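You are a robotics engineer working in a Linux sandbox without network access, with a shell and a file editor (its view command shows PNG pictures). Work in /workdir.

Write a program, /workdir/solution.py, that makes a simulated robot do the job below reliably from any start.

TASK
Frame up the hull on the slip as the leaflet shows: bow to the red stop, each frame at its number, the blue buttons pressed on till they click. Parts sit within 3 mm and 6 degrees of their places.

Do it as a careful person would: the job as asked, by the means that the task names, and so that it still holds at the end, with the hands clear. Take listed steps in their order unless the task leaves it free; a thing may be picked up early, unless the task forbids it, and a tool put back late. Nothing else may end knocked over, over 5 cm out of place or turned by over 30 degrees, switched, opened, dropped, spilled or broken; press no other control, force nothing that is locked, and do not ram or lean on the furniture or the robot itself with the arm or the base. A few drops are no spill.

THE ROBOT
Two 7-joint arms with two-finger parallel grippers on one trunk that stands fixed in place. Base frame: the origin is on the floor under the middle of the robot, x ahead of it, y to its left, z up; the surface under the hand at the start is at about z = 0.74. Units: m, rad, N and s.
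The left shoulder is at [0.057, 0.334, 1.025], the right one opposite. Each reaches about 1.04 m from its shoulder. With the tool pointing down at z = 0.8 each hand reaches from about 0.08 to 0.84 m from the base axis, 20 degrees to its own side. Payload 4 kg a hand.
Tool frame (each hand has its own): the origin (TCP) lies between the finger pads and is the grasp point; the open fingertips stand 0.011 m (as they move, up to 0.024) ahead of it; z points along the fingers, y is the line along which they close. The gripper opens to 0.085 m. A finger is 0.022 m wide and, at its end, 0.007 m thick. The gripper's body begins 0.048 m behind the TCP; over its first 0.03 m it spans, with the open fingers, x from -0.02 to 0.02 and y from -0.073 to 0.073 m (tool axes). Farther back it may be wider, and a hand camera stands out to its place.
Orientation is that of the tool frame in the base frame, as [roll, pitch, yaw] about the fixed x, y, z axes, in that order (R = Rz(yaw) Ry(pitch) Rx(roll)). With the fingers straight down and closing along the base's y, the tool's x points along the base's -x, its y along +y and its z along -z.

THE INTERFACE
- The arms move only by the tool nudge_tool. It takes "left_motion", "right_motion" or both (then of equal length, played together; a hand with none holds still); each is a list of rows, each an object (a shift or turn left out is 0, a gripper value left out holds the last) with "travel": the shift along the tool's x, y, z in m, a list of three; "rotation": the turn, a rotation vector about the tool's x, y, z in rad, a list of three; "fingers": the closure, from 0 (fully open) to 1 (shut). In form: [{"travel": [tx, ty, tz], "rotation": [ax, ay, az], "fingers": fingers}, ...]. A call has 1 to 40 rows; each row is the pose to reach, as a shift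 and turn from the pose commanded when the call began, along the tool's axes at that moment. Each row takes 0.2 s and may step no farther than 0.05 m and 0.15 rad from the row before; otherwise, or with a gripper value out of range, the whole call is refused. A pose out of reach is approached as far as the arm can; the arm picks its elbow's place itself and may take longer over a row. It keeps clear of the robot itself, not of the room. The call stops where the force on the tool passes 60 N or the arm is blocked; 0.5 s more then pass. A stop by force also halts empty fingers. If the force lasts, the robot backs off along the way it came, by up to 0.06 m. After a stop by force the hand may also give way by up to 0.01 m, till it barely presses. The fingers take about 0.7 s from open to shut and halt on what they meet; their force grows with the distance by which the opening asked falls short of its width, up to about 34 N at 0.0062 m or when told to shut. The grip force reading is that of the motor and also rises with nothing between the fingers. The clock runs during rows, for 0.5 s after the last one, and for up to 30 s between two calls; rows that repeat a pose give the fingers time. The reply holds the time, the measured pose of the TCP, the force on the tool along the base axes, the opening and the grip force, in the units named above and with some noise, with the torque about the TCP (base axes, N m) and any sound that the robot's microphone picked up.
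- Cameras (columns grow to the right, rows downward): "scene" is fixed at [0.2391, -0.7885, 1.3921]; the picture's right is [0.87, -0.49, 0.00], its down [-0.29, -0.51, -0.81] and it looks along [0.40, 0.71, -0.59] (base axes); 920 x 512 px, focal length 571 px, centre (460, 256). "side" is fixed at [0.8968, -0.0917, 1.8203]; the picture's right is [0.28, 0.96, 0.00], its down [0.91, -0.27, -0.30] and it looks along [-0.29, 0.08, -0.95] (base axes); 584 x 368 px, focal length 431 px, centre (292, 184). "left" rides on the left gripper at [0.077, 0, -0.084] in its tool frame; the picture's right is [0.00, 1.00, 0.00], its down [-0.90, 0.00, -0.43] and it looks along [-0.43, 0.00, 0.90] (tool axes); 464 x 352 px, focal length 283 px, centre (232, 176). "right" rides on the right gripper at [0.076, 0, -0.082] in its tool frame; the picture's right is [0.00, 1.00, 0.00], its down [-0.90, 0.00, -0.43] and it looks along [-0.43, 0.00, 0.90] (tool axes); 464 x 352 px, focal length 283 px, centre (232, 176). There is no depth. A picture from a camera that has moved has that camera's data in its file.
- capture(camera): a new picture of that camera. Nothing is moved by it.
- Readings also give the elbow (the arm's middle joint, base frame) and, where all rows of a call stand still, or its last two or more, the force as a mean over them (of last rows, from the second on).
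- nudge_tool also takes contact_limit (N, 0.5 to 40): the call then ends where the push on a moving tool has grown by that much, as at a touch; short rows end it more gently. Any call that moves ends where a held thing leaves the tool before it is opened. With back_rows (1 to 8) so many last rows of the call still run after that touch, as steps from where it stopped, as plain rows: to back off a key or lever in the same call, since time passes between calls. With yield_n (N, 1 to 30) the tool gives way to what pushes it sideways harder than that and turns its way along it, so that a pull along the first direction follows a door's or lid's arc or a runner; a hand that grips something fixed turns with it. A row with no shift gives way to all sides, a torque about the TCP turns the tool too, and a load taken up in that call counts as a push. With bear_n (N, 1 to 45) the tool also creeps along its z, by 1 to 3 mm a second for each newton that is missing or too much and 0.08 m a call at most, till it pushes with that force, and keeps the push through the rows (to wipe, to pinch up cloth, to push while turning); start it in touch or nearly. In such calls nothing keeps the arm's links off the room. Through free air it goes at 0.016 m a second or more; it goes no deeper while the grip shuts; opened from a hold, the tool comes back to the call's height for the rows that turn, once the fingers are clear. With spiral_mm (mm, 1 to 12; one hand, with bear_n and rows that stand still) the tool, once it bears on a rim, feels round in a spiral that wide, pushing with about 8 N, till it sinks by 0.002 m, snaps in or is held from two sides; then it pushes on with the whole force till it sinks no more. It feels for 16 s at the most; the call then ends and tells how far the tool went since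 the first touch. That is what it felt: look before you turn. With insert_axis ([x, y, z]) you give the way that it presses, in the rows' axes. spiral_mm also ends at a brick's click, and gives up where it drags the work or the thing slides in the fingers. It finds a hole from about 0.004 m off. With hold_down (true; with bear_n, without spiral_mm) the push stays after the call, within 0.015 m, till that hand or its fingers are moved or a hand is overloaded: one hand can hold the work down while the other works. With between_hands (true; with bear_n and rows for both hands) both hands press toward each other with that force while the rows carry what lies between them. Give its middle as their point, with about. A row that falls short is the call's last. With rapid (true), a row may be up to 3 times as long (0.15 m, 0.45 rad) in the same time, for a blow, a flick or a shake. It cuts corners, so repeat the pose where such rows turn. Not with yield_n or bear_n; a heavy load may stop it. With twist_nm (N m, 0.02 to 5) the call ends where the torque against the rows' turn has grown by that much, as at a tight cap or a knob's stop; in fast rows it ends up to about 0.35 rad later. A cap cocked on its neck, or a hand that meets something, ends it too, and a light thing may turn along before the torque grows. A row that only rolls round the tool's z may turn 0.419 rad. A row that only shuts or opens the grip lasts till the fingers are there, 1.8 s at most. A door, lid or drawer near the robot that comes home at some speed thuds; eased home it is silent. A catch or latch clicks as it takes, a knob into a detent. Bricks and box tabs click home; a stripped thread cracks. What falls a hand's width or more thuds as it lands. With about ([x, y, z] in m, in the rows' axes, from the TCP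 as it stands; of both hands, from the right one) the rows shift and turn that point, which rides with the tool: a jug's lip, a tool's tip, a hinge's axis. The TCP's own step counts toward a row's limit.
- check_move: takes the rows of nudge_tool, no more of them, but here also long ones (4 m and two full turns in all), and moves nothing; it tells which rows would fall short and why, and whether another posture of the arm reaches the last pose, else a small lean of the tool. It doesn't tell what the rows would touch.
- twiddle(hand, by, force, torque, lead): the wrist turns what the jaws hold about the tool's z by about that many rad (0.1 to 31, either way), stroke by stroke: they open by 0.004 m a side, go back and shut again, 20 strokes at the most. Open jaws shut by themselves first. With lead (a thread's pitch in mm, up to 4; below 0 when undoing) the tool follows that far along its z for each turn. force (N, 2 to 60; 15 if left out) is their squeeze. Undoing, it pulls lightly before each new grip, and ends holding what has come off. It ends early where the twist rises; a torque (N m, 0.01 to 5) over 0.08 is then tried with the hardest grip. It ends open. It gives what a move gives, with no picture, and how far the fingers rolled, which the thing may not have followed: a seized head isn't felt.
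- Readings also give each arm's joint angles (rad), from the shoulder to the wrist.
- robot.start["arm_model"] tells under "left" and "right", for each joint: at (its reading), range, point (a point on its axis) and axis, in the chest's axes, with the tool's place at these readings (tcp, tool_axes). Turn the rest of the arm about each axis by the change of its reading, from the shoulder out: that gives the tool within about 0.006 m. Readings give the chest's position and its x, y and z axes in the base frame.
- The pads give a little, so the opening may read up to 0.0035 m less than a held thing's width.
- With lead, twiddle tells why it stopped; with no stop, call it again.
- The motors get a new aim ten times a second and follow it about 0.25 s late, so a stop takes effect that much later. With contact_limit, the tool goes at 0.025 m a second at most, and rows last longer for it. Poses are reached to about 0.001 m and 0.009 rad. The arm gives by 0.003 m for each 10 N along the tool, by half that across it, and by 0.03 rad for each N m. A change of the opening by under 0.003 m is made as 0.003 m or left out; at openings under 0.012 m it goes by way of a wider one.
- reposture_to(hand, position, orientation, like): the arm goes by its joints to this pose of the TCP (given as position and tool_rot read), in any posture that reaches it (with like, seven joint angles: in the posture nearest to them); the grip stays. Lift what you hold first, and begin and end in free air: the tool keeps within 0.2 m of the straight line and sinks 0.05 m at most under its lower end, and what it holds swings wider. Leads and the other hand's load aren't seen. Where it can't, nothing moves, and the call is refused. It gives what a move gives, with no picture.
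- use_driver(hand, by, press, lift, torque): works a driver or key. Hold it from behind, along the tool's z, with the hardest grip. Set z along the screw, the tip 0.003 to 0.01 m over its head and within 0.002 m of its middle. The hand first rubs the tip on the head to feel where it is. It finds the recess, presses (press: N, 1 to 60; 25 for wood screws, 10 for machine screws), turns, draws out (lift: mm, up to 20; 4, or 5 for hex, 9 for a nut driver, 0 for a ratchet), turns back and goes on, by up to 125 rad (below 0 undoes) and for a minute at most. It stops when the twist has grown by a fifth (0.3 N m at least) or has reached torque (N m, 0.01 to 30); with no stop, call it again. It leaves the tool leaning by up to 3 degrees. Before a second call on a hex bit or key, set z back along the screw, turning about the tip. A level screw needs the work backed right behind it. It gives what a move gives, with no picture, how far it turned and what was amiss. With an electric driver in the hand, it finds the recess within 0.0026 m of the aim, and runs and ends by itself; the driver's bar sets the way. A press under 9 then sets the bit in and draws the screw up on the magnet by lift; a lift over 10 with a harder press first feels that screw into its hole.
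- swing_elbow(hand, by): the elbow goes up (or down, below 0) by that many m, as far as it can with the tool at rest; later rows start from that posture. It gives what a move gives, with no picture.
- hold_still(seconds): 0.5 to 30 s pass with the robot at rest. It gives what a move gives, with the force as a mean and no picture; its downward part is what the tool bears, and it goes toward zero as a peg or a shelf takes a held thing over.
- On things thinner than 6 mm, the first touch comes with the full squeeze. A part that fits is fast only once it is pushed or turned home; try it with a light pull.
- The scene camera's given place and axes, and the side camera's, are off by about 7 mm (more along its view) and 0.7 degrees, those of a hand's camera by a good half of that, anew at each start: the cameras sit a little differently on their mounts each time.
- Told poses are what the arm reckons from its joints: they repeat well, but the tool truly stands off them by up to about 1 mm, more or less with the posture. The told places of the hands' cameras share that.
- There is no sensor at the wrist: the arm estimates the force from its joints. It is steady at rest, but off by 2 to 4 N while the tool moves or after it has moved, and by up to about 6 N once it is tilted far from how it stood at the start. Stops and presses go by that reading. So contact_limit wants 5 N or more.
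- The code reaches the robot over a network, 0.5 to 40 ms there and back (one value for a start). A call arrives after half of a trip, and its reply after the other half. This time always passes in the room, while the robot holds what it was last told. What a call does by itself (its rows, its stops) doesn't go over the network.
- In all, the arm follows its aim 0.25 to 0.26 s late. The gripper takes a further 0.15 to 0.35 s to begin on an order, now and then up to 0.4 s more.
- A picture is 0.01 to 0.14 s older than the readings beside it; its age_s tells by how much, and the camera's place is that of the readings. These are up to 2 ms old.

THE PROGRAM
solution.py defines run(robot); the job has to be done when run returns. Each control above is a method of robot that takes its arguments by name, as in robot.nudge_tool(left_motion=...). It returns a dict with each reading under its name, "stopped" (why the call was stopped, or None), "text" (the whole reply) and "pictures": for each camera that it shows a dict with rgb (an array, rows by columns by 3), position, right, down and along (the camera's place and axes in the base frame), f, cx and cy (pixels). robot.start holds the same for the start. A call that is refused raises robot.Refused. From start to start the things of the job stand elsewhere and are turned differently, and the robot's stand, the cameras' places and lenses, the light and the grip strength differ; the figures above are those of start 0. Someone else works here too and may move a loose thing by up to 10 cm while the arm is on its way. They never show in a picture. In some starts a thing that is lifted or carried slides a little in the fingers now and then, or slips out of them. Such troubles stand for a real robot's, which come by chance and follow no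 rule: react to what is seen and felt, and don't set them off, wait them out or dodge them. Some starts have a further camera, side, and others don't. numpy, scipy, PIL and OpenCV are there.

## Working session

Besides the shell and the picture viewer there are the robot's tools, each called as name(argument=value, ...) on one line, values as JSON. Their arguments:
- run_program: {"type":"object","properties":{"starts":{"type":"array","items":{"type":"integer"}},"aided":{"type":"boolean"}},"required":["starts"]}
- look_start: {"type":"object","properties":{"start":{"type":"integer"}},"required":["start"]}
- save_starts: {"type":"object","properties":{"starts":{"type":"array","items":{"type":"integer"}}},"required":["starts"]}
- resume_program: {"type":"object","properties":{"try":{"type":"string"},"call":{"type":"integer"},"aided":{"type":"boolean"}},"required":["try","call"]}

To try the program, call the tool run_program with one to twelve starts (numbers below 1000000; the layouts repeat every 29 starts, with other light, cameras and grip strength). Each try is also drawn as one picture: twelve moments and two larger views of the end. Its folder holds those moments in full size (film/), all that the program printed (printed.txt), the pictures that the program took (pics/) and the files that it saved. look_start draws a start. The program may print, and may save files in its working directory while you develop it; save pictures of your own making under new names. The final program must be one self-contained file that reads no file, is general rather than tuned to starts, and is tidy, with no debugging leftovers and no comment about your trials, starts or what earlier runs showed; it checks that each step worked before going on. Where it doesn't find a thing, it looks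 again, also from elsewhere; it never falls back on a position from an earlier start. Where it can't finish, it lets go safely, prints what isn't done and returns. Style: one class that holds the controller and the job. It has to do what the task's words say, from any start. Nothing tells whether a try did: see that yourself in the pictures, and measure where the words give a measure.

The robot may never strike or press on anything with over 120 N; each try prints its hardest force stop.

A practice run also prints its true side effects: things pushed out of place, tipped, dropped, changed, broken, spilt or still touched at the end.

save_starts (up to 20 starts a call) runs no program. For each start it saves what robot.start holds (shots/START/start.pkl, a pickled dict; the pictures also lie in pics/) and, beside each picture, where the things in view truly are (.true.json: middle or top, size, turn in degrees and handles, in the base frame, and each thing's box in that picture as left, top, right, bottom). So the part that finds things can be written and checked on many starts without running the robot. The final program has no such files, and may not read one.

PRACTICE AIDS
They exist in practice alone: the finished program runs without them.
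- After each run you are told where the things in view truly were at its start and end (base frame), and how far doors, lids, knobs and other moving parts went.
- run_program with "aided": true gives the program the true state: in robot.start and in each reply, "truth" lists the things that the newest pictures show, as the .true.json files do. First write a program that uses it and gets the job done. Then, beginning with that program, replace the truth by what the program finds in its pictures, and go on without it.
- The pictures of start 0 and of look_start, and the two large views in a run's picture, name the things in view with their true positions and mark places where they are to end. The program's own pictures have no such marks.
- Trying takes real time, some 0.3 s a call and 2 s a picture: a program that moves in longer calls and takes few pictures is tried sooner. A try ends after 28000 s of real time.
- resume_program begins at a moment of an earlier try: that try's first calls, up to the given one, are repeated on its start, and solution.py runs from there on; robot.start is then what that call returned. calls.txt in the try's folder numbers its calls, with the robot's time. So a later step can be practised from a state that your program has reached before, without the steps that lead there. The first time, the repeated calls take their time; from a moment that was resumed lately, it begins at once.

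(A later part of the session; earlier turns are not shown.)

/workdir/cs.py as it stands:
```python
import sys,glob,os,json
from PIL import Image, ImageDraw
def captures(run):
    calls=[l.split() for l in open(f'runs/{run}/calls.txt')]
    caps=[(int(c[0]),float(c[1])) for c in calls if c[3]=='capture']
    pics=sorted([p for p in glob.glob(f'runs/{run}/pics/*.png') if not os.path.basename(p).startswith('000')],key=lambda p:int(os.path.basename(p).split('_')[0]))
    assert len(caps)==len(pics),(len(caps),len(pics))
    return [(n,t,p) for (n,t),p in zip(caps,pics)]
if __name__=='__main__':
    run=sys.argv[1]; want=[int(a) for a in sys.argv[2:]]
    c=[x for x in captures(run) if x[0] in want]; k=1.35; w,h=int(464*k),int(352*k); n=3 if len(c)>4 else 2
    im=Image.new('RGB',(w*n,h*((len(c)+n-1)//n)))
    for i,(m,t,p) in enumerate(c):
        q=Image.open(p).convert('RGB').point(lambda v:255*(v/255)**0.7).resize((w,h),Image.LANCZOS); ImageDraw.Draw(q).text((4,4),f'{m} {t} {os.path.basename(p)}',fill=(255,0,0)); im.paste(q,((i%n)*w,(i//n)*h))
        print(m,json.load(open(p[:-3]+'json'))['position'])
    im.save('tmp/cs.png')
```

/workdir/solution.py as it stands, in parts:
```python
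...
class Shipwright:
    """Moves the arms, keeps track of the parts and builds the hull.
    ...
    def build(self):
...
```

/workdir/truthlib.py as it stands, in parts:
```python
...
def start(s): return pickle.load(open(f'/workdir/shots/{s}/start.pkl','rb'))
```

```bash
cd /workdir && grep -n "\.start\b\|\.start\[" solution.py; sed -n 1078,1110p solution.py; tail -60 solution.py
```

```text
1092:        self.reading = robot.start
1093:        self.arms = {hand: arm_model(robot.start, hand) for hand in HANDS}
1094:        self.mounts = {hand: Record(T=inverse(self.tool(hand)) @ make_view(robot.start["pictures"][hand]).told)
1524:        start = [make_view(picture) for picture in self.robot.start["pictures"].values()]

def approach(tool, gap):
    """The hand at a pose and on its way down to it."""
    return [body for height in (0, 0.02, 0.05) for body in hand_bodies(backed_off(tool, height), gap)]


class Shipwright:
    """Moves the arms, keeps track of the parts and builds the hull.

    A step that goes wrong raises RuntimeError; the job then clears the hands, looks again and goes on.
    """

    def __init__(self, robot):
        self.robot = robot
        self.reading = robot.start
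        self.arms = {hand: arm_model(robot.start, hand) for hand in HANDS}
        self.mounts = {hand: Record(T=inverse(self.tool(hand)) @ make_view(robot.start["pictures"][hand]).told)
                       for hand in HANDS}
        self.parts = kit()
        self.keel = self.parts[0]
        self.slip = Record(name="slip", shape=SLIP, T=None, holder=None)
        self.mat = Record(name="mat", shape=MAT, T=pose((0.5, 0, 0.74 + MAT_THICKNESS * MM)), holder=None)
        self.leaflet = Record(T=pose((0.75, 0, 0.74)))
        self.bare = np.zeros(GRID.shape[:2], np.uint8)
        self.doubtful = []
        self.barred = []
        self.clicks = 0

    # ------------------------------------------------------------ what is where

    def tool(self, hand):
        turn = Rotation.from_euler("xyz", self.reading[hand + "_tool_rot"])
        return pose(self.reading[hand + "_position"], turn.as_rotvec())
        for hand in HANDS:
            spot = apply(self.slip.T, KEEL.middle) + 0.05 * side_of(hand) * Y
            azimuths = side_of(hand) * np.array([60, 0, 120, 90, 30])
            tools = [self.viewpoint(hand, spot, azimuth, 52, 0.3) for azimuth in azimuths]
            views += itertools.islice(self.look_from(hand, tools), 2)
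        seen = self.sightings(views, self.hull())
        self.measure_hull(views, seen)
        return views

    def check_seats(self):
        """Makes sure that the seated parts which nothing holds down are still in their seats."""
        seated = [part for part in self.parts if part.seated]
        views = self.view_hull() if seated else []
        for k, part in enumerate(seated):
            later = [(one.shape, self.where(one)) for one in seated[k + 1:]]
            if part.kind != "button" and not clash([(part.shape, raised(self.where(part), 8 * MM))], later, 0):
                seat, share = part.T, self.fit(views, part, 1, 1.5, 5)
                part.T, part.seated = seat, share > 0.6 * SEEN or len(views) < 3
                if not part.seated:
                    self.lose(part, f"{part.name} has come out of its seat")

    def inspect(self):
        """Looks the finished hull over and rights it if it leans."""
        for _ in range(3):
            self.view_hull()
            if self.lean() < 1.2 * DEG:
                return
            self.straighten(next(part for part in self.parts if part.kind == "aft deck"))
        raise RuntimeError("the hull still leans")

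    def work(self, step, *arguments):
        """Runs a step and tells whether it worked; after a trouble the hands are cleared."""
        worked = self.attempt(step, *arguments)
        if not worked:
            self.clear_hands()
        return worked

    def unseated(self):
        return [part for part in self.parts if not part.seated]

    def assemble(self):
        """Works on the first part that is not seated, till all are seated or one has had all its tries."""
        while self.unseated() and self.unseated()[0].tries < TRIES:
            part = self.unseated()[0]
            part.tries += 1
            self.work(self.fit_in, part)
        return not self.unseated()

    def build(self):
        surveyed = any(self.work(self.first_survey) for _ in range(TRIES))
        done = surveyed and self.assemble() and self.attempt(self.inspect)
        for part in self.held("left") + self.held("right"):
            self.attempt(self.put_away, part)
        self.clear_hands()
        missing = [part.name for part in self.unseated()] or ["the last check"]
        print("The hull is framed up." if done else "Not done: " + ", ".join(missing))


def run(robot):
    Shipwright(robot).build()
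```

```bash
cd /workdir && cat >> solution.py <<'EOF'


def run(robot):
    pictures = {}
    for camera in ("scene", "side", "left", "right"):
        try:
            pictures.update(robot.capture(camera=camera)["pictures"])
        except robot.Refused:
            pass
    robot.start["pictures"] = pictures
    print(sorted(robot.start), sorted(pictures))
    Shipwright(robot).build()
EOF
grep -n "def arm_model" -A22 solution.py
```

```text
850:def arm_model(start, hand):
851-    model = start["arm_model"][hand]
852-    chest = pose_from_axes(start["chest position"], *np.array(start["chest axes"], float))
853-    tool = pose_from_axes(model["tcp"], *np.array(model["tool_axes"], float))
854-    return Record(at=np.array(model["at"]), range=np.array(model["range"]), tool=chest @ tool,
855-                  points=apply(chest, model["point"]), axes=unit(np.array(model["axis"]) @ chest[:3, :3].T))
856-
857-
858-def forward(arm, joints):
859-    """The tool's pose at these joint angles, its Jacobian, and a point on each joint's axis."""
860-    T, points, axes = np.eye(4), np.zeros((7, 3)), np.zeros((7, 3))
861-    for k in range(7):
862-        points[k], axes[k] = apply(T, arm.points[k]), T[:3, :3] @ arm.axes[k]
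863-        T = T @ turned(arm.axes[k] * (joints[k] - arm.at[k]), arm.points[k])
864-    T = T @ arm.tool
865-    return T, np.vstack([np.cross(axes, T[:3, 3] - points).T, axes.T]), points
866-
867-
868-def posture(arm, target):
869-    """Joint angles for a tool pose, with the elbow up and room left in every joint. None if there are none."""
870-    wrist = apply(target, -HAND_LENGTH * Z) - arm.points[1]
871-    if not 0.29 < np.linalg.norm(wrist) < 0.716:
872-        return None
```

resume_program(try="027_start1017", call=65)

```text
start 1017: the program ran to its end; ended at 1548 s after 672 calls; force stops 0; side effects: none; picture: runs/032_start1017/film.png
truly, at the start (base frame, m): building slip middle [0.637, 0.065, 0.763], turned -90.0 degrees; keel middle [0.529, 0.062, 0.785], turned -90.0 degrees; hull frame middle [0.503, 0.414, 0.773], turned -90.0 degrees; hull frame middle [0.627, 0.371, 0.773], turned -90.0 degrees; hull frame middle [0.503, 0.328, 0.773], turned -90.0 degrees; hull frame middle [0.627, 0.457, 0.773], turned -90.0 degrees; hull frame middle [0.627, 0.328, 0.773], turned -90.0 degrees; hull frame middle [0.503, 0.371, 0.773], turned -90.0 degrees; hull frame middle [0.627, 0.414, 0.773], turned -90.0 degrees; hull frame middle [0.503, 0.457, 0.773], turned -90.0 degrees; stringer middle [0.428, 0.019, 0.756], turned -81.0 degrees; stringer middle [0.489, 0.07, 0.756], turned -90.0 degrees; aft deck middle [0.523, -0.252, 0.765], turned -90.0 degrees; fore deck middle [0.692, -0.221, 0.764], turned 177.0 degrees; deck button middle [0.441, -0.271, 0.755], turned 105.0 degrees; deck button middle [0.411, -0.373, 0.747], turned -23.0 degrees
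truly, at the end (base frame, m): building slip middle [0.637, 0.065, 0.763], turned -90.0 degrees; keel middle [0.637, 0.058, 0.805], turned -90.0 degrees; hull frame middle [0.637, 0.218, 0.805], turned -90.0 degrees; hull frame middle [0.637, 0.18, 0.805], turned -90.0 degrees; hull frame middle [0.637, 0.142, 0.805], turned -90.0 degrees; hull frame middle [0.637, 0.104, 0.805], turned -90.0 degrees; hull frame middle [0.637, 0.066, 0.805], turned -90.0 degrees; hull frame middle [0.637, 0.028, 0.805], turned -90.0 degrees; hull frame middle [0.637, -0.01, 0.805], turned -90.0 degrees; hull frame middle [0.637, -0.048, 0.805], turned -90.0 degrees; stringer middle [0.661, 0.085, 0.822], turned -90.0 degrees; stringer middle [0.613, 0.085, 0.822], turned -90.0 degrees; aft deck middle [0.638, 0.147, 0.839], turned -90.0 degrees; fore deck middle [0.637, -0.022, 0.839], turned -90.0 degrees; deck button middle [0.637, -0.067, 0.842], turned 160.0 degrees; deck button middle [0.637, 0.199, 0.842], turned 33.0 degrees
['arm_model', 'chest axes', 'chest position', 'clock', "left joints allow a turn about the tool's z of", 'left_contact_force', 'left_elbow', 'left_finger_gap', 'left_grip_force', 'left_joint angles', 'left_mean force', 'left_position', 'left_tool_rot', 'left_wrist_torque', 'pictures', 'right_contact_force', 'right_elbow', 'right_finger_gap', 'right_grip_force', 'right_joint angles', 'right_mean force', 'right_position', 'right_tool_rot', 'right_wrist_torque', 'stopped', 'text'] ['left', 'right', 'scene', 'side']
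fit_in aft deck: it slipped out of the fingers
The hull is framed up.
```

```bash
cd /workdir && cp tmp/final_b.py solution.py && tail -4 solution.py
```

```text
def run(robot):
    Shipwright(robot).build()
```

run_program(starts=[1034,1035,1036,1037,1038,1039,1040,1041,1042])

```text
start 1034: the program ran to its end; ended at 1231 s after 617 calls; force stops 0; side effects: none; picture: runs/033_start1034/film.png
truly, at the start (base frame, m): building slip middle [0.637, 0.015, 0.763], turned -90.0 degrees; keel middle [0.529, 0.012, 0.785], turned -90.0 degrees; hull frame middle [0.503, 0.364, 0.773], turned -90.0 degrees; hull frame middle [0.627, 0.321, 0.773], turned -90.0 degrees; hull frame middle [0.503, 0.278, 0.773], turned -90.0 degrees; hull frame middle [0.627, 0.407, 0.773], turned -90.0 degrees; hull frame middle [0.627, 0.278, 0.773], turned -90.0 degrees; hull frame middle [0.503, 0.321, 0.773], turned -90.0 degrees; hull frame middle [0.627, 0.364, 0.773], turned -90.0 degrees; hull frame middle [0.503, 0.407, 0.773], turned -90.0 degrees; stringer middle [0.427, -0.04, 0.756], turned 80.0 degrees; stringer middle [0.489, 0.02, 0.756], turned -90.0 degrees; aft deck middle [0.468, -0.239, 0.763], turned 0.0 degrees; fore deck middle [0.695, -0.315, 0.763], turned 101.0 degrees; deck button middle [0.422, -0.358, 0.755], turned -22.0 degrees; deck button middle [0.509, -0.414, 0.755], turned -146.0 degrees
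truly, at the end (base frame, m): building slip middle [0.637, 0.015, 0.763], turned -90.0 degrees; keel middle [0.637, 0.008, 0.805], turned -90.0 degrees; hull frame middle [0.637, 0.168, 0.805], turned -90.0 degrees; hull frame middle [0.637, 0.13, 0.805], turned -90.0 degrees; hull frame middle [0.637, 0.092, 0.805], turned -90.0 degrees; hull frame middle [0.637, 0.054, 0.805], turned -90.0 degrees; hull frame middle [0.637, 0.016, 0.805], turned -90.0 degrees; hull frame middle [0.637, -0.022, 0.805], turned -90.0 degrees; hull frame middle [0.637, -0.06, 0.805], turned -90.0 degrees; hull frame middle [0.637, -0.098, 0.805], turned -90.0 degrees; stringer middle [0.613, 0.035, 0.822], turned -90.0 degrees; stringer middle [0.661, 0.035, 0.822], turned -90.0 degrees; aft deck middle [0.636, 0.097, 0.839], turned -90.0 degrees; fore deck middle [0.637, -0.072, 0.839], turned -89.0 degrees; deck button middle [0.637, 0.149, 0.842], turned 24.0 degrees; deck button middle [0.637, -0.117, 0.842], turned -94.0 degrees
The hull is framed up.

start 1035: the program ran to its end; ended at 1163 s after 607 calls; force stops 0; side effects: none; picture: runs/033_start1035/film.png
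truly, at the start (base frame, m): building slip middle [0.587, 0.065, 0.763], turned -90.0 degrees; keel middle [0.479, 0.062, 0.785], turned -90.0 degrees; hull frame middle [0.453, 0.414, 0.773], turned -90.0 degrees; hull frame middle [0.577, 0.371, 0.773], turned -90.0 degrees; hull frame middle [0.453, 0.328, 0.773], turned -90.0 degrees; hull frame middle [0.577, 0.457, 0.773], turned -90.0 degrees; hull frame middle [0.577, 0.328, 0.773], turned -90.0 degrees; hull frame middle [0.453, 0.371, 0.773], turned -90.0 degrees; hull frame middle [0.577, 0.414, 0.773], turned -90.0 degrees; hull frame middle [0.453, 0.457, 0.773], turned -90.0 degrees; stringer middle [0.382, 0.248, 0.756], turned 91.0 degrees; stringer middle [0.439, 0.07, 0.756], turned -90.0 degrees; aft deck middle [0.473, -0.253, 0.765], turned -90.0 degrees; fore deck middle [0.653, -0.261, 0.762], turned -99.0 degrees; deck button middle [0.418, -0.148, 0.755], turned 27.0 degrees; deck button middle [0.379, -0.227, 0.755], turned 84.0 degrees
truly, at the end (base frame, m): building slip middle [0.587, 0.065, 0.763], turned -90.0 degrees; keel middle [0.587, 0.058, 0.806], turned -90.0 degrees; hull frame middle [0.587, 0.218, 0.805], turned -90.0 degrees; hull frame middle [0.587, 0.18, 0.805], turned -90.0 degrees; hull frame middle [0.587, 0.142, 0.805], turned -90.0 degrees; hull frame middle [0.587, 0.104, 0.805], turned -90.0 degrees; hull frame middle [0.587, 0.066, 0.805], turned -90.0 degrees; hull frame middle [0.587, 0.028, 0.805], turned -90.0 degrees; hull frame middle [0.587, -0.01, 0.805], turned -90.0 degrees; hull frame middle [0.587, -0.048, 0.805], turned -90.0 degrees; stringer middle [0.611, 0.085, 0.822], turned 90.0 degrees; stringer middle [0.564, 0.085, 0.822], turned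 -90.0 degrees; aft deck middle [0.588, 0.147, 0.84], turned -91.0 degrees; fore deck middle [0.588, -0.022, 0.84], turned -90.0 degrees; deck button middle [0.588, -0.067, 0.842], turned 58.0 degrees; deck button middle [0.587, 0.199, 0.842], turned 89.0 degrees
The hull is framed up.

start 1036: the program ran to its end; ended at 1275 s after 635 calls; force stops 0; side effects: none; picture: runs/033_start1036/film.png
truly, at the start (base frame, m): building slip middle [0.637, 0.065, 0.763], turned -90.0 degrees; keel middle [0.529, 0.062, 0.785], turned -90.0 degrees; hull frame middle [0.503, 0.414, 0.773], turned -90.0 degrees; hull frame middle [0.627, 0.371, 0.773], turned -90.0 degrees; hull frame middle [0.503, 0.328, 0.773], turned -90.0 degrees; hull frame middle [0.627, 0.457, 0.773], turned -90.0 degrees; hull frame middle [0.627, 0.328, 0.773], turned -90.0 degrees; hull frame middle [0.503, 0.371, 0.773], turned -90.0 degrees; hull frame middle [0.627, 0.414, 0.773], turned -90.0 degrees; hull frame middle [0.503, 0.457, 0.773], turned -90.0 degrees; stringer middle [0.422, 0.212, 0.756], turned 84.0 degrees; stringer middle [0.489, 0.07, 0.756], turned -90.0 degrees; aft deck middle [0.523, -0.252, 0.765], turned -90.0 degrees; fore deck middle [0.671, -0.333, 0.761], turned -108.0 degrees; deck button middle [0.403, -0.255, 0.748], turned -48.0 degrees; deck button middle [0.412, -0.374, 0.747], turned -117.0 degrees
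truly, at the end (base frame, m): building slip middle [0.637, 0.065, 0.763], turned -90.0 degrees; keel middle [0.637, 0.058, 0.805], turned -90.0 degrees; hull frame middle [0.637, 0.218, 0.805], turned -90.0 degrees; hull frame middle [0.637, 0.18, 0.805], turned -90.0 degrees; hull frame middle [0.637, 0.142, 0.805], turned -90.0 degrees; hull frame middle [0.637, 0.104, 0.805], turned -90.0 degrees; hull frame middle [0.637, 0.066, 0.805], turned -90.0 degrees; hull frame middle [0.637, 0.028, 0.805], turned -90.0 degrees; hull frame middle [0.637, -0.01, 0.805], turned -90.0 degrees; hull frame middle [0.637, -0.048, 0.805], turned -90.0 degrees; stringer middle [0.661, 0.085, 0.822], turned 90.0 degrees; stringer middle [0.613, 0.085, 0.822], turned -90.0 degrees; aft deck middle [0.637, 0.147, 0.839], turned -90.0 degrees; fore deck middle [0.636, -0.022, 0.839], turned -90.0 degrees; deck button middle [0.637, -0.067, 0.842], turned 87.0 degrees; deck button middle [0.637, 0.199, 0.842], turned 18.0 degrees
The hull is framed up.

start 1037: the program ran to its end; ended at 1320 s after 667 calls; force stops 0; side effects: none; picture: runs/033_start1037/film.png
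truly, at the start (base frame, m): building slip middle [0.537, 0.115, 0.763], turned -90.0 degrees; keel middle [0.429, 0.112, 0.785], turned -90.0 degrees; hull frame middle [0.403, 0.464, 0.773], turned -90.0 degrees; hull frame middle [0.527, 0.421, 0.773], turned -90.0 degrees; hull frame middle [0.403, 0.378, 0.773], turned -90.0 degrees; hull frame middle [0.527, 0.507, 0.773], turned -90.0 degrees; hull frame middle [0.527, 0.378, 0.773], turned -90.0 degrees; hull frame middle [0.403, 0.421, 0.773], turned -90.0 degrees; hull frame middle [0.527, 0.464, 0.773], turned -90.0 degrees; hull frame middle [0.403, 0.507, 0.773], turned -90.0 degrees; stringer middle [0.353, 0.12, 0.756], turned -90.0 degrees; stringer middle [0.389, 0.12, 0.756], turned -90.0 degrees; aft deck middle [0.423, -0.203, 0.765], turned -90.0 degrees; fore deck middle [0.584, -0.264, 0.763], turned -88.0 degrees; deck button middle [0.328, -0.128, 0.755], turned 134.0 degrees; deck button middle [0.307, -0.281, 0.747], turned -109.0 degrees
truly, at the end (base frame, m): building slip middle [0.537, 0.115, 0.763], turned -90.0 degrees; keel middle [0.537, 0.107, 0.805], turned -90.0 degrees; hull frame middle [0.537, 0.266, 0.805], turned -90.0 degrees; hull frame middle [0.537, 0.229, 0.805], turned -89.0 degrees; hull frame middle [0.537, 0.191, 0.805], turned -89.0 degrees; hull frame middle [0.537, 0.153, 0.805], turned -89.0 degrees; hull frame middle [0.537, 0.115, 0.805], turned -90.0 degrees; hull frame middle [0.537, 0.077, 0.805], turned -90.0 degrees; hull frame middle [0.537, 0.039, 0.805], turned -90.0 degrees; hull frame middle [0.537, 0.001, 0.805], turned -90.0 degrees; stringer middle [0.561, 0.133, 0.822], turned -90.0 degrees; stringer middle [0.513, 0.134, 0.822],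 turned -90.0 degrees; aft deck middle [0.537, 0.196, 0.839], turned -90.0 degrees; fore deck middle [0.538, 0.026, 0.839], turned -89.0 degrees; deck button middle [0.537, 0.248, 0.842], turned 150.0 degrees; deck button middle [0.537, -0.018, 0.842], turned -58.0 degrees
The hull is framed up.

start 1038: the program ran to its end; ended at 1377 s after 672 calls; force stops 0; side effects: none; picture: runs/033_start1038/film.png
truly, at the start (base frame, m): building slip middle [0.637, 0.065, 0.763], turned -90.0 degrees; keel middle [0.529, 0.062, 0.785], turned -90.0 degrees; hull frame middle [0.503, 0.414, 0.773], turned -90.0 degrees; hull frame middle [0.627, 0.371, 0.773], turned -90.0 degrees; hull frame middle [0.503, 0.328, 0.773], turned -90.0 degrees; hull frame middle [0.627, 0.457, 0.773], turned -90.0 degrees; hull frame middle [0.627, 0.328, 0.773], turned -90.0 degrees; hull frame middle [0.503, 0.371, 0.773], turned -90.0 degrees; hull frame middle [0.627, 0.414, 0.773], turned -90.0 degrees; hull frame middle [0.503, 0.457, 0.773], turned -90.0 degrees; stringer middle [0.424, -0.028, 0.756], turned 73.0 degrees; stringer middle [0.489, 0.07, 0.756], turned -90.0 degrees; aft deck middle [0.513, -0.295, 0.765], turned -106.0 degrees; fore deck middle [0.724, -0.258, 0.759], turned 53.0 degrees; deck button middle [0.402, -0.224, 0.748], turned -98.0 degrees; deck button middle [0.405, -0.361, 0.747], turned 141.0 degrees
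truly, at the end (base frame, m): building slip middle [0.637, 0.065, 0.763], turned -90.0 degrees; keel middle [0.637, 0.057, 0.805], turned -90.0 degrees; hull frame middle [0.637, 0.218, 0.805], turned -90.0 degrees; hull frame middle [0.637, 0.18, 0.805], turned -90.0 degrees; hull frame middle [0.637, 0.142, 0.805], turned -90.0 degrees; hull frame middle [0.637, 0.104, 0.805], turned -90.0 degrees; hull frame middle [0.637, 0.066, 0.805], turned -89.0 degrees; hull frame middle [0.637, 0.028, 0.805], turned -89.0 degrees; hull frame middle [0.637, -0.011, 0.805], turned -90.0 degrees; hull frame middle [0.637, -0.049, 0.805], turned -90.0 degrees; stringer middle [0.613, 0.085, 0.822], turned 90.0 degrees; stringer middle [0.661, 0.085, 0.822], turned -90.0 degrees; aft deck middle [0.638, 0.146, 0.839], turned -90.0 degrees; fore deck middle [0.637, -0.022, 0.839], turned -90.0 degrees; deck button middle [0.637, -0.068, 0.842], turned -66.0 degrees; deck button middle [0.637, 0.198, 0.842], turned -150.0 degrees
The hull is framed up.

start 1039: the program ran to its end; ended at 1352 s after 664 calls; force stops 0; side effects: none; picture: runs/033_start1039/film.png
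truly, at the start (base frame, m): building slip middle [0.524, 0.063, 0.763], turned 88.0 degrees; keel middle [0.429, 0.012, 0.785], turned -90.0 degrees; hull frame middle [0.403, 0.364, 0.773], turned -90.0 degrees; hull frame middle [0.527, 0.321, 0.773], turned -90.0 degrees; hull frame middle [0.403, 0.278, 0.773], turned -90.0 degrees; hull frame middle [0.527, 0.407, 0.773], turned -90.0 degrees; hull frame middle [0.527, 0.278, 0.773], turned -90.0 degrees; hull frame middle [0.403, 0.321, 0.773], turned -90.0 degrees; hull frame middle [0.527, 0.364, 0.773], turned -90.0 degrees; hull frame middle [0.403, 0.407, 0.773], turned -90.0 degrees; stringer middle [0.353, 0.02, 0.756], turned -90.0 degrees; stringer middle [0.389, 0.02, 0.756], turned -90.0 degrees; aft deck middle [0.423, -0.303, 0.765], turned -90.0 degrees; fore deck middle [0.553, -0.307, 0.765], turned -90.0 degrees; deck button middle [0.34, -0.167, 0.755], turned -128.0 degrees; deck button middle [0.324, -0.308, 0.755], turned 127.0 degrees
truly, at the end (base frame, m): building slip middle [0.524, 0.063, 0.763], turned 88.0 degrees; keel middle [0.524, 0.072, 0.805], turned 88.0 degrees; hull frame middle [0.518, -0.088, 0.805], turned -92.0 degrees; hull frame middle [0.52, -0.05, 0.805], turned -92.0 degrees; hull frame middle [0.521, -0.012, 0.805], turned -92.0 degrees; hull frame middle [0.523, 0.026, 0.805], turned -92.0 degrees; hull frame middle [0.524, 0.064, 0.805], turned -93.0 degrees; hull frame middle [0.525, 0.101, 0.805], turned -93.0 degrees; hull frame middle [0.527, 0.14, 0.805], turned -92.0 degrees; hull frame middle [0.528, 0.178, 0.805], turned -92.0 degrees; stringer middle [0.5, 0.046, 0.822], turned -92.0 degrees; stringer middle [0.547, 0.044, 0.822], turned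 -92.0 degrees; aft deck middle [0.521, -0.017, 0.839], turned 88.0 degrees; fore deck middle [0.528, 0.152, 0.839], turned 88.0 degrees; deck button middle [0.519, -0.069, 0.842], turned -100.0 degrees; deck button middle [0.529, 0.196, 0.842], turned -166.0 degrees
The hull is framed up.

start 1040: the program ran to its end; ended at 1354 s after 679 calls; force stops 0; side effects: none; picture: runs/033_start1040/film.png
truly, at the start (base frame, m): building slip middle [0.591, 0.162, 0.763], turned -75.0 degrees; keel middle [0.479, 0.112, 0.785], turned -90.0 degrees; hull frame middle [0.453, 0.464, 0.773], turned -90.0 degrees; hull frame middle [0.577, 0.421, 0.773], turned -90.0 degrees; hull frame middle [0.453, 0.378, 0.773], turned -90.0 degrees; hull frame middle [0.577, 0.507, 0.773], turned -90.0 degrees; hull frame middle [0.577, 0.378, 0.773], turned -90.0 degrees; hull frame middle [0.453, 0.421, 0.773], turned -90.0 degrees; hull frame middle [0.577, 0.464, 0.773], turned -90.0 degrees; hull frame middle [0.453, 0.507, 0.773], turned -90.0 degrees; stringer middle [0.382, 0.161, 0.756], turned 92.0 degrees; stringer middle [0.439, 0.12, 0.756], turned -90.0 degrees; aft deck middle [0.473, -0.203, 0.765], turned -90.0 degrees; fore deck middle [0.661, -0.232, 0.759], turned 61.0 degrees; deck button middle [0.389, -0.18, 0.755], turned -90.0 degrees; deck button middle [0.446, -0.308, 0.755], turned 154.0 degrees
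truly, at the end (base frame, m): building slip middle [0.591, 0.162, 0.763], turned -75.0 degrees; keel middle [0.593, 0.155, 0.805], turned -75.0 degrees; hull frame middle [0.553, 0.309, 0.805], turned -75.0 degrees; hull frame middle [0.562, 0.273, 0.805], turned -76.0 degrees; hull frame middle [0.572, 0.236, 0.805], turned -75.0 degrees; hull frame middle [0.581, 0.199, 0.805], turned -75.0 degrees; hull frame middle [0.591, 0.162, 0.805], turned -75.0 degrees; hull frame middle [0.6, 0.125, 0.805], turned -76.0 degrees; hull frame middle [0.61, 0.089, 0.805], turned -76.0 degrees; hull frame middle [0.62, 0.052, 0.805], turned -75.0 degrees; stringer middle [0.609, 0.187, 0.822], turned 105.0 degrees; stringer middle [0.562, 0.174, 0.822], turned -75.0 degrees; aft deck middle [0.57, 0.241, 0.839], turned -75.0 degrees; fore deck middle [0.613, 0.077, 0.839], turned -75.0 degrees; deck button middle [0.557, 0.291, 0.842], turned -78.0 degrees; deck button middle [0.624, 0.034, 0.842], turned -177.0 degrees
The hull is framed up.

start 1041: the program ran to its end; ended at 2006 s after 969 calls; force stops 0; side effects: none; picture: runs/033_start1041/film.png
truly, at the start (base frame, m): building slip middle [0.495, -0.017, 0.763], turned 93.0 degrees; keel middle [0.379, -0.038, 0.785], turned -90.0 degrees; hull frame middle [0.353, 0.314, 0.773], turned -90.0 degrees; hull frame middle [0.477, 0.271, 0.773], turned -90.0 degrees; hull frame middle [0.353, 0.228, 0.773], turned -90.0 degrees; hull frame middle [0.477, 0.357, 0.773], turned -90.0 degrees; hull frame middle [0.477, 0.228, 0.773], turned -90.0 degrees; hull frame middle [0.353, 0.271, 0.773], turned -90.0 degrees; hull frame middle [0.477, 0.314, 0.773], turned -90.0 degrees;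 hull frame middle [0.353, 0.357, 0.773], turned -90.0 degrees; stringer middle [0.303, -0.03, 0.756], turned -90.0 degrees; stringer middle [0.339, -0.03, 0.756], turned -90.0 degrees; aft deck middle [0.373, -0.353, 0.765], turned -90.0 degrees; fore deck middle [0.502, -0.435, 0.761], turned -91.0 degrees; deck button middle [0.257, -0.334, 0.748], turned -86.0 degrees; deck button middle [0.269, -0.463, 0.755], turned 141.0 degrees
truly, at the end (base frame, m): building slip middle [0.495, -0.017, 0.763], turned 93.0 degrees; keel middle [0.495, -0.009, 0.805], turned 93.0 degrees; hull frame middle [0.504, -0.168, 0.805], turned -86.0 degrees; hull frame middle [0.502, -0.131, 0.805], turned -88.0 degrees; hull frame middle [0.5, -0.093, 0.805], turned -88.0 degrees; hull frame middle [0.497, -0.055, 0.805], turned -88.0 degrees; hull frame middle [0.495, -0.017, 0.805], turned -87.0 degrees; hull frame middle [0.493, 0.021, 0.805], turned -87.0 degrees; hull frame middle [0.491, 0.059, 0.805], turned -87.0 degrees; hull frame middle [0.489, 0.097, 0.805], turned -87.0 degrees; stringer middle [0.473, -0.037, 0.822], turned -87.0 degrees; stringer middle [0.52, -0.035, 0.822], turned -87.0 degrees; aft deck middle [0.5, -0.097, 0.839], turned 93.0 degrees; fore deck middle [0.49, 0.072, 0.839], turned 93.0 degrees; deck button middle [0.503, -0.149, 0.842], turned 109.0 degrees; deck button middle [0.487, 0.116, 0.842], turned -58.0 degrees
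fit_in frame 3: it slipped out of the fingers
fit_in frame 3: it slipped out of the fingers
fit_in frame 3: the fingers met something beside it
fit_in aft deck: it slipped out of the fingers
fit_in fore button: it is not where it was
fit_in fore button: it is not where it was
The hull is framed up.

start 1042: the program ran to its end; ended at 1654 s after 810 calls; force stops 0; side effects: none; picture: runs/033_start1042/film.png
truly, at the start (base frame, m): building slip middle [0.587, 0.065, 0.763], turned -90.0 degrees; keel middle [0.479, 0.062, 0.785], turned -90.0 degrees; hull frame middle [0.453, 0.414, 0.773], turned -90.0 degrees; hull frame middle [0.577, 0.371, 0.773], turned -90.0 degrees; hull frame middle [0.453, 0.328, 0.773], turned -90.0 degrees; hull frame middle [0.577, 0.457, 0.773], turned -90.0 degrees; hull frame middle [0.577, 0.328, 0.773], turned -90.0 degrees; hull frame middle [0.453, 0.371, 0.773], turned -90.0 degrees; hull frame middle [0.577, 0.414, 0.773], turned -90.0 degrees; hull frame middle [0.453, 0.457, 0.773], turned -90.0 degrees; stringer middle [0.355, 0.023, 0.748], turned -89.0 degrees; stringer middle [0.439, 0.07, 0.756], turned -90.0 degrees; aft deck middle [0.473, -0.253, 0.765], turned -90.0 degrees; fore deck middle [0.636, -0.326, 0.763], turned -170.0 degrees; deck button middle [0.357, -0.179, 0.748], turned -93.0 degrees; deck button middle [0.375, -0.316, 0.755], turned -160.0 degrees
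truly, at the end (base frame, m): building slip middle [0.603, 0.082, 0.763], turned -87.0 degrees; keel middle [0.603, 0.074, 0.806], turned -87.0 degrees; hull frame middle [0.596, 0.234, 0.805], turned -87.0 degrees; hull frame middle [0.597, 0.196, 0.805], turned -87.0 degrees; hull frame middle [0.599, 0.158, 0.805], turned -87.0 degrees; hull frame middle [0.601, 0.12, 0.805], turned -87.0 degrees; hull frame middle [0.603, 0.082, 0.805], turned -87.0 degrees; hull frame middle [0.605, 0.044, 0.805], turned -88.0 degrees; hull frame middle [0.606, 0.006, 0.805], turned -87.0 degrees; hull frame middle [0.608, -0.032, 0.805], turned -87.0 degrees; stringer middle [0.577, 0.1, 0.821], turned -87.0 degrees; stringer middle [0.625, 0.101, 0.822], turned -87.0 degrees; aft deck middle [0.597, 0.163, 0.839], turned -87.0 degrees; fore deck middle [0.607, -0.006, 0.84], turned -88.0 degrees; deck button middle [0.596, 0.215, 0.842], turned 42.0 degrees; deck button middle [0.609, -0.051, 0.842], turned -98.0 degrees
fit_in aft button: the slip is not where it was
fit_in aft button: it does not go in
fit_in aft button: it is not where it was
The hull is framed up.
```

View /workdir/runs/033_start1042/film.png

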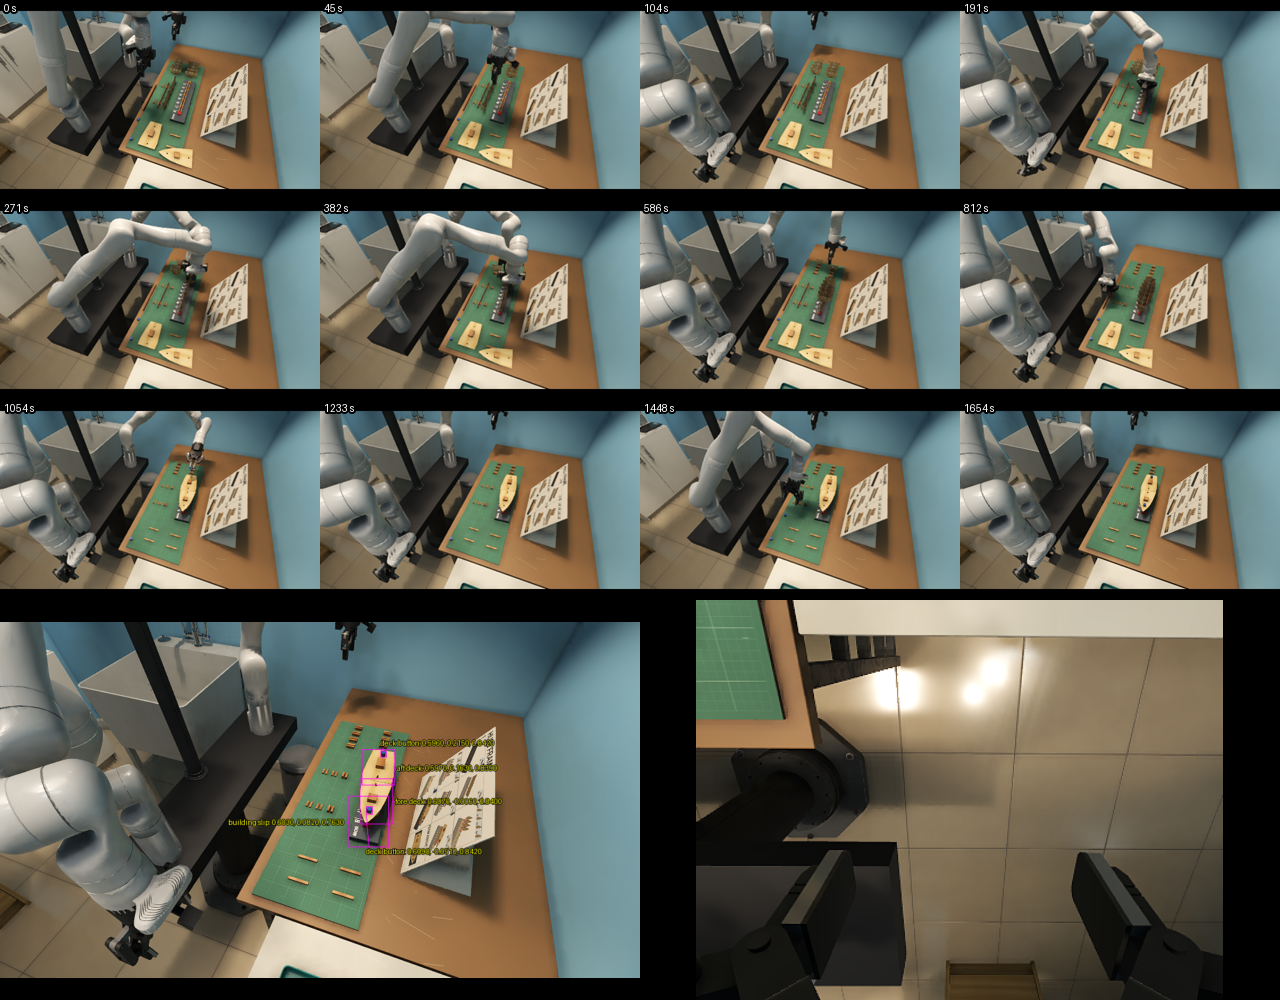

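```bash
cd /workdir && grep -n "is not where it was" -B14 -A4 solution.py | sed -n 1,90p; awk '$1>=560' runs/033_start1042/calls.txt | cut -c1-60 | awk '{printf "%s:%s:%s  ", $1,$2,substr($4,1,4)} END{print ""}'
```

```text
1587-        raise RuntimeError("it was not found")
1588-
1589-    def choose(self, part):
1590-        """Lets a part change places with one of its shape that is easier to get; tells whether its place is known."""
1591-        for twin in self.parts:
1592-            if twin is not part and twin.shape is part.shape and twin.T is not None and twin.holder is None:
1593-                if part.T is None or self.risk(part) > max(self.risk(twin), RISKY):
1594-                    (part.T, part.near, part.tried), (twin.T, twin.near, twin.tried) = (
1595-                        (one.T, one.near, one.tried) for one in (twin, part))
1596-        return part.T is not None
1597-
1598-    def confirm(self, part, share):
1599-        if share < 0.8 * SEEN:
1600-            self.doubtful.append((part.shape, self.middle(part)))
1601:            self.lose(part, "it is not where it was")
1602-
1603-    def examine(self, button):
1604-        """Looks at a button from close by: whether it stands or lies, and which end has the hole."""
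1605-        middle = self.middle(button)
--
2014-    # ------------------------------------------------------------ seating
2015-
2016-    def measure_hull(self, views, hull):
2017-        """Fits the slip, and the hull's lean in it, to these sightings. Returns the unknowns of that fit."""
2018-        for lost in (False, True):
2019-            unknowns = [loosen(self.slip, (1.5, 1.5, 0.7), (0.002, 0.002, 0.3))]
2020-            unknowns += [loosen(view.tool, 0.8, 0.2) for view in views[1:]]
2021-            if self.keel.seated:
2022-                unknowns.append(loosen(self.keel, (0.05, 0.01, 0.005), (1.5, 0.002, 0.005)))
2023-            search(hull, unknowns, 8)
2024-            refine(hull, unknowns)
2025-            if support(hull) > 0.8 * SEEN:
2026-                return unknowns
2027-            if lost or self.fit(views, self.slip, 10, 3, 25, 0.5, 0.01) < SEEN and not self.find_slip(views):
2028:                raise RuntimeError("the slip is not where it was")
2029-
2030-    def find_in_hand(self, part, views, hull, unknowns, roll=0.5):
2031-        """Fits a part that may have slid between the pads, or turned out of their plane by that roll (degrees),
2032-        together with the sightings of the hull and their unknowns. Tells how well the best view bears it out."""
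560:1124.3:capt  561:1124.3:capt  562:1126.7:nudg  563:1127.6:nudg  564:1129.9:nudg  565:1132.4:nudg  566:1135.7:nudg  567:1139.8:nudg  568:1144.8:nudg  569:1146.7:nudg  570:1146.7:capt  571:1146.7:capt  572:1149.1:nudg  573:1150.0:nudg  574:1150.9:nudg  575:1151.8:nudg  576:1152.8:nudg  577:1155.1:nudg  578:1157.6:nudg  579:1160.9:nudg  580:1165.0:nudg  581:1169.9:nudg  582:1172.0:nudg  583:1172.0:capt  584:1172.0:capt  585:1174.4:nudg  586:1175.3:nudg  587:1176.2:nudg  588:1178.5:nudg  589:1181.0:nudg  590:1184.3:nudg  591:1188.5:nudg  592:1193.3:nudg  593:1195.5:nudg  594:1195.5:capt  595:1195.5:capt  596:1198.0:nudg  597:1198.9:nudg  598:1201.2:nudg  599:1203.7:nudg  600:1207.0:nudg  601:1211.1:nudg  602:1216.0:nudg  603:1218.1:nudg  604:1219.0:nudg  605:1226.7:repo  606:1232.5:repo  607:1239.6:repo  608:1245.3:nudg  609:1247.5:nudg  610:1248.8:nudg  611:1250.3:nudg  612:1252.0:nudg  613:1257.4:repo  614:1263.2:repo  615:1264.2:hold  616:1264.2:capt  617:1278.7:repo  618:1279.7:hold  619:1279.7:capt  620:1283.8:repo  621:1284.8:hold  622:1284.8:capt  623:1288.0:repo  624:1289.0:hold  625:1289.0:capt  626:1292.0:repo  627:1293.0:hold  628:1293.0:capt  629:1296.2:repo  630:1297.2:hold  631:1297.2:capt  632:1305.9:repo  633:1311.5:repo  634:1313.0:nudg  635:1314.0:hold  636:1314.0:capt  637:1318.0:repo  638:1319.0:hold  639:1319.1:capt  640:1326.4:repo  641:1332.8:repo  642:1333.8:hold  643:1333.8:capt  644:1337.8:repo  645:1338.8:hold  646:1338.8:capt  647:1346.2:repo  648:1347.2:hold  649:1347.2:capt  650:1348.3:nudg  651:1351.4:repo  652:1352.4:hold  653:1352.4:capt  654:1353.5:nudg  655:1358.8:repo  656:1359.8:hold  657:1359.8:capt  658:1363.4:nudg  659:1369.3:repo  660:1374.2:repo  661:1375.2:hold  662:1375.2:capt  663:1376.9:repo  664:1377.9:hold  665:1377.9:capt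  666:1379.1:repo  667:1380.1:hold  668:1380.1:capt  669:1381.7:nudg  670:1386.8:nudg  671:1386.9:capt  672:1388.6:nudg  673:1393.1:repo  674:1398.9:repo  675:1399.9:hold  676:1399.9:capt  677:1414.4:repo  678:1415.4:hold  679:1415.5:capt  680:1419.5:repo  681:1420.5:hold  682:1420.5:capt  683:1423.7:repo  684:1424.7:hold  685:1424.7:capt  686:1427.8:repo  687:1428.8:hold  688:1428.8:capt  689:1432.0:repo  690:1433.0:hold  691:1433.0:capt  692:1442.0:repo  693:1443.0:hold  694:1443.0:capt  695:1444.2:nudg  696:1447.0:repo  697:1448.0:hold  698:1448.0:capt  699:1449.1:nudg  700:1453.8:repo  701:1454.8:hold  702:1454.8:capt  703:1458.2:nudg  704:1463.7:repo  705:1469.5:repo  706:1471.2:nudg  707:1472.3:hold  708:1472.3:capt  709:1474.9:repo  710:1475.9:hold  711:1475.9:capt  712:1477.4:repo  713:1478.4:hold  714:1478.4:capt  715:1480.2:nudg  716:1485.4:nudg  717:1485.4:capt  718:1486.6:nudg  719:1488.3:nudg  720:1490.0:nudg  721:1491.5:nudg  722:1493.2:nudg  723:1495.8:repo  724:1497.3:nudg  725:1502.6:repo  726:1502.6:capt  727:1502.6:capt  728:1504.7:nudg  729:1505.6:nudg  730:1506.5:nudg  731:1507.4:nudg  732:1509.7:nudg  733:1512.2:nudg  734:1512.3:capt  735:1512.3:capt  736:1515.2:nudg  737:1517.3:nudg  738:1519.0:nudg  739:1520.5:nudg  740:1520.5:capt  741:1520.5:capt  742:1527.0:repo  743:1530.4:repo  744:1533.0:repo  745:1534.1:hold  746:1534.1:capt  747:1535.2:nudg  748:1537.6:repo  749:1538.6:hold  750:1538.6:capt  751:1539.8:nudg  752:1544.0:repo  753:1545.0:hold  754:1545.0:capt  755:1548.0:nudg  756:1549.6:repo  757:1550.6:hold  758:1550.6:capt  759:1552.5:repo  760:1553.5:hold  761:1553.5:capt  762:1554.8:repo  763:1555.8:hold  764:1555.8:capt  765:1557.8:nudg  766:1563.0:nudg  767:1563.0:capt  768:1564.2:nudg  769:1565.9:nudg  770:1567.2:nudg  771:1568.9:nudg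  772:1570.6:nudg  773:1574.1:repo  774:1575.6:nudg  775:1581.5:repo  776:1582.8:nudg  777:1582.8:capt  778:1582.9:capt  779:1584.8:nudg  780:1585.8:nudg  781:1586.7:nudg  782:1587.6:nudg  783:1588.5:nudg  784:1589.4:nudg  785:1591.7:nudg  786:1594.2:nudg  787:1594.2:capt  788:1594.2:capt  789:1597.1:nudg  790:1598.8:nudg  791:1600.1:nudg  792:1600.1:capt  793:1600.1:capt  794:1607.0:repo  795:1610.9:repo  796:1616.6:repo  797:1617.6:hold  798:1617.6:capt  799:1621.6:repo  800:1622.6:hold  801:1622.6:capt  802:1630.0:repo  803:1636.2:repo  804:1637.8:nudg  805:1638.8:hold  806:1638.8:capt  807:1642.8:repo  808:1643.8:hold  809:1643.8:capt  810:1653.9:repo  
```

```bash
cd /workdir && python -c "
from cs import captures
print([(n,t,p.split('_')[-1][:-4]) for n,t,p in captures('033_start1042') if 900<t<1130])
"; awk '$1>=440 && $1<=562' runs/033_start1042/calls.txt | awk '{printf "%s:%s:%s  ", $1,$2,substr($4,1,4)} END{print ""}'; grep -n "def fit_in" -A62 solution.py
```

```text
[(464, 908.2, 'right'), (467, 910.8, 'right'), (470, 913.0, 'right'), (473, 919.3, 'right'), (483, 941.9, 'right'), (484, 941.9, 'left'), (493, 953.6, 'right'), (494, 953.6, 'left'), (499, 973.2, 'right'), (503, 978.0, 'right'), (507, 984.5, 'right'), (512, 1000.6, 'left'), (515, 1004.1, 'left'), (518, 1006.7, 'left'), (521, 1013.7, 'left'), (530, 1037.3, 'left'), (531, 1037.3, 'right'), (538, 1077.2, 'left'), (539, 1077.2, 'right'), (549, 1101.4, 'left'), (550, 1101.5, 'right'), (560, 1124.3, 'left'), (561, 1124.3, 'right')]
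440:862.3:nudg  441:862.3:capt  442:864.1:nudg  443:865.6:nudg  444:867.1:nudg  445:868.9:nudg  446:871.8:repo  447:873.3:nudg  448:881.4:repo  449:881.4:capt  450:881.4:capt  451:883.3:nudg  452:884.2:nudg  453:885.1:nudg  454:888.1:nudg  455:889.2:nudg  456:890.7:nudg  457:892.0:nudg  458:892.0:capt  459:892.0:capt  460:901.0:repo  461:904.2:repo  462:907.1:repo  463:908.1:hold  464:908.2:capt  465:909.8:repo  466:910.8:hold  467:910.8:capt  468:912.0:repo  469:913.0:hold  470:913.0:capt  471:914.6:nudg  472:919.3:nudg  473:919.3:capt  474:920.3:nudg  475:922.4:nudg  476:923.9:nudg  477:925.6:nudg  478:927.3:nudg  479:930.4:repo  480:931.9:nudg  481:940.4:repo  482:941.9:nudg  483:941.9:capt  484:941.9:capt  485:943.8:nudg  486:944.7:nudg  487:945.6:nudg  488:946.6:nudg  489:949.3:nudg  490:950.4:nudg  491:952.1:nudg  492:953.6:nudg  493:953.6:capt  494:953.6:capt  495:963.0:repo  496:970.9:repo  497:972.2:nudg  498:973.2:hold  499:973.2:capt  500:974.3:nudg  501:977.0:repo  502:978.0:hold  503:978.0:capt  504:979.1:nudg  505:983.5:repo  506:984.5:hold  507:984.5:capt  508:987.1:nudg  509:992.4:repo  510:999.6:repo  511:1000.6:hold  512:1000.6:capt  513:1003.1:repo  514:1004.1:hold  515:1004.1:capt  516:1005.6:repo  517:1006.7:hold  518:1006.7:capt  519:1008.2:nudg  520:1013.7:nudg  521:1013.7:capt  522:1014.6:nudg  523:1016.5:nudg  524:1017.9:nudg  525:1019.6:nudg  526:1021.3:nudg  527:1026.7:repo  528:1029.6:nudg  529:1037.3:repo  530:1037.3:capt  531:1037.3:capt  532:1046.9:nudg  533:1054.4:repo  534:1060.5:repo  535:1066.5:repo  536:1069.4:nudg  537:1077.2:repo  538:1077.2:capt  539:1077.2:capt  540:1080.4:nudg  541:1081.3:nudg  542:1082.2:nudg  543:1084.7:nudg  544:1087.2:nudg  545:1090.5:nudg  546:1094.6:nudg  547:1099.5:nudg  548:1101.4:nudg  549:1101.4:capt  550:1101.5:capt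  551:1103.4:nudg  552:1104.3:nudg  553:1105.2:nudg  554:1107.5:nudg  555:1110.0:nudg  556:1113.3:nudg  557:1117.4:nudg  558:1122.3:nudg  559:1124.2:nudg  560:1124.3:capt  561:1124.3:capt  562:1126.7:nudg  
2212:    def fit_in(self, part):
2213-        for held in self.held("left") + self.held("right"):
2214-            if held is not part:
2215-                self.put_away(held)
2216-        if part.holder not in HANDS:
2217-            self.fetch(part)
2218-        if part.holder in HANDS:
2219-            self.seat(part)
2220-
2221-    def straighten(self, part):
2222-        """Takes hold of a seated part to right the hull by it."""
2223-        holds = sorted(self.holds(part, self.where(part)), key=lambda hold: hold.cost)
2224-        hold = next((hold for hold in holds if self.has_room(part, hold, hold.grasp.opening)), None)
2225-        if hold is None:
2226-            raise RuntimeError("no hand can get at it")
2227-        self.park(other(hold.hand))
2228-        self.travel(hold.hand, self.aloft(hold.tool, hand_bodies(hold.tool, 0)))
2229-        self.fingers(hold.hand, hold.grasp.opening)
2230-        self.settle(hold.hand, raised(hold.tool, 0.025))
2231-        if not self.move(hold.hand, hold.tool, guard=7, step=4 * MM):
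2232-            self.fingers(hold.hand, 0)
2233-            self.stand_up(hold.hand)
2234-            self.fingers(hold.hand, hold.grasp.opening)
2235-        self.rise(hold.hand)
2236-
2237-    def view_hull(self):
2238-        """Pictures of the hull from several sides; they also tell how it stands."""
2239-        views = []
2240-        for hand in HANDS:
2241-            spot = apply(self.slip.T, KEEL.middle) + 0.05 * side_of(hand) * Y
2242-            azimuths = side_of(hand) * np.array([60, 0, 120, 90, 30])
2243-            tools = [self.viewpoint(hand, spot, azimuth, 52, 0.3) for azimuth in azimuths]
2244-            views += itertools.islice(self.look_from(hand, tools), 2)
2245-        seen = self.sightings(views, self.hull())
2246-        self.measure_hull(views, seen)
2247-        return views
2248-
2249-    def check_seats(self):
2250-        """Makes sure that the seated parts which nothing holds down are still in their seats."""
2251-        seated = [part for part in self.parts if part.seated]
2252-        views = self.view_hull() if seated else []
2253-        for k, part in enumerate(seated):
2254-            later = [(one.shape, self.where(one)) for one in seated[k + 1:]]
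2255-            if part.kind != "button" and not clash([(part.shape, raised(self.where(part), 8 * MM))], later, 0):
2256-                seat, share = part.T, self.fit(views, part, 1, 1.5, 5)
2257-                part.T, part.seated = seat, share > 0.6 * SEEN or len(views) < 3
2258-                if not part.seated:
2259-                    self.lose(part, f"{part.name} has come out of its seat")
2260-
2261-    def inspect(self):
2262-        """Looks the finished hull over and rights it if it leans."""
2263-        for _ in range(3):
2264-            self.view_hull()
2265-            if self.lean() < 1.2 * DEG:
2266-                return
2267-            self.straighten(next(part for part in self.parts if part.kind == "aft deck"))
2268-        raise RuntimeError("the hull still leans")
2269-
2270-    def work(self, step, *arguments):
2271-        """Runs a step and tells whether it worked; after a trouble the hands are cleared."""
2272-        worked = self.attempt(step, *arguments)
2273-        if not worked:
2274-            self.clear_hands()
```

```bash
cd /workdir && python cs.py 033_start1042 494 530 531 538 539 549 550 560 561
```

```text
494 [0.448, 0.2208, 1.0668]
530 [0.586, 0.327, 0.8611]
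531 [0.6231, -0.0176, 1.0183]
538 [0.5859, 0.3421, 0.8632]
539 [0.6286, -0.003, 1.0201]
549 [0.5828, 0.321, 0.9263]
550 [0.6286, -0.0032, 1.0203]
560 [0.5844, 0.3323, 0.9161]
561 [0.6286, -0.0031, 1.0203]
```

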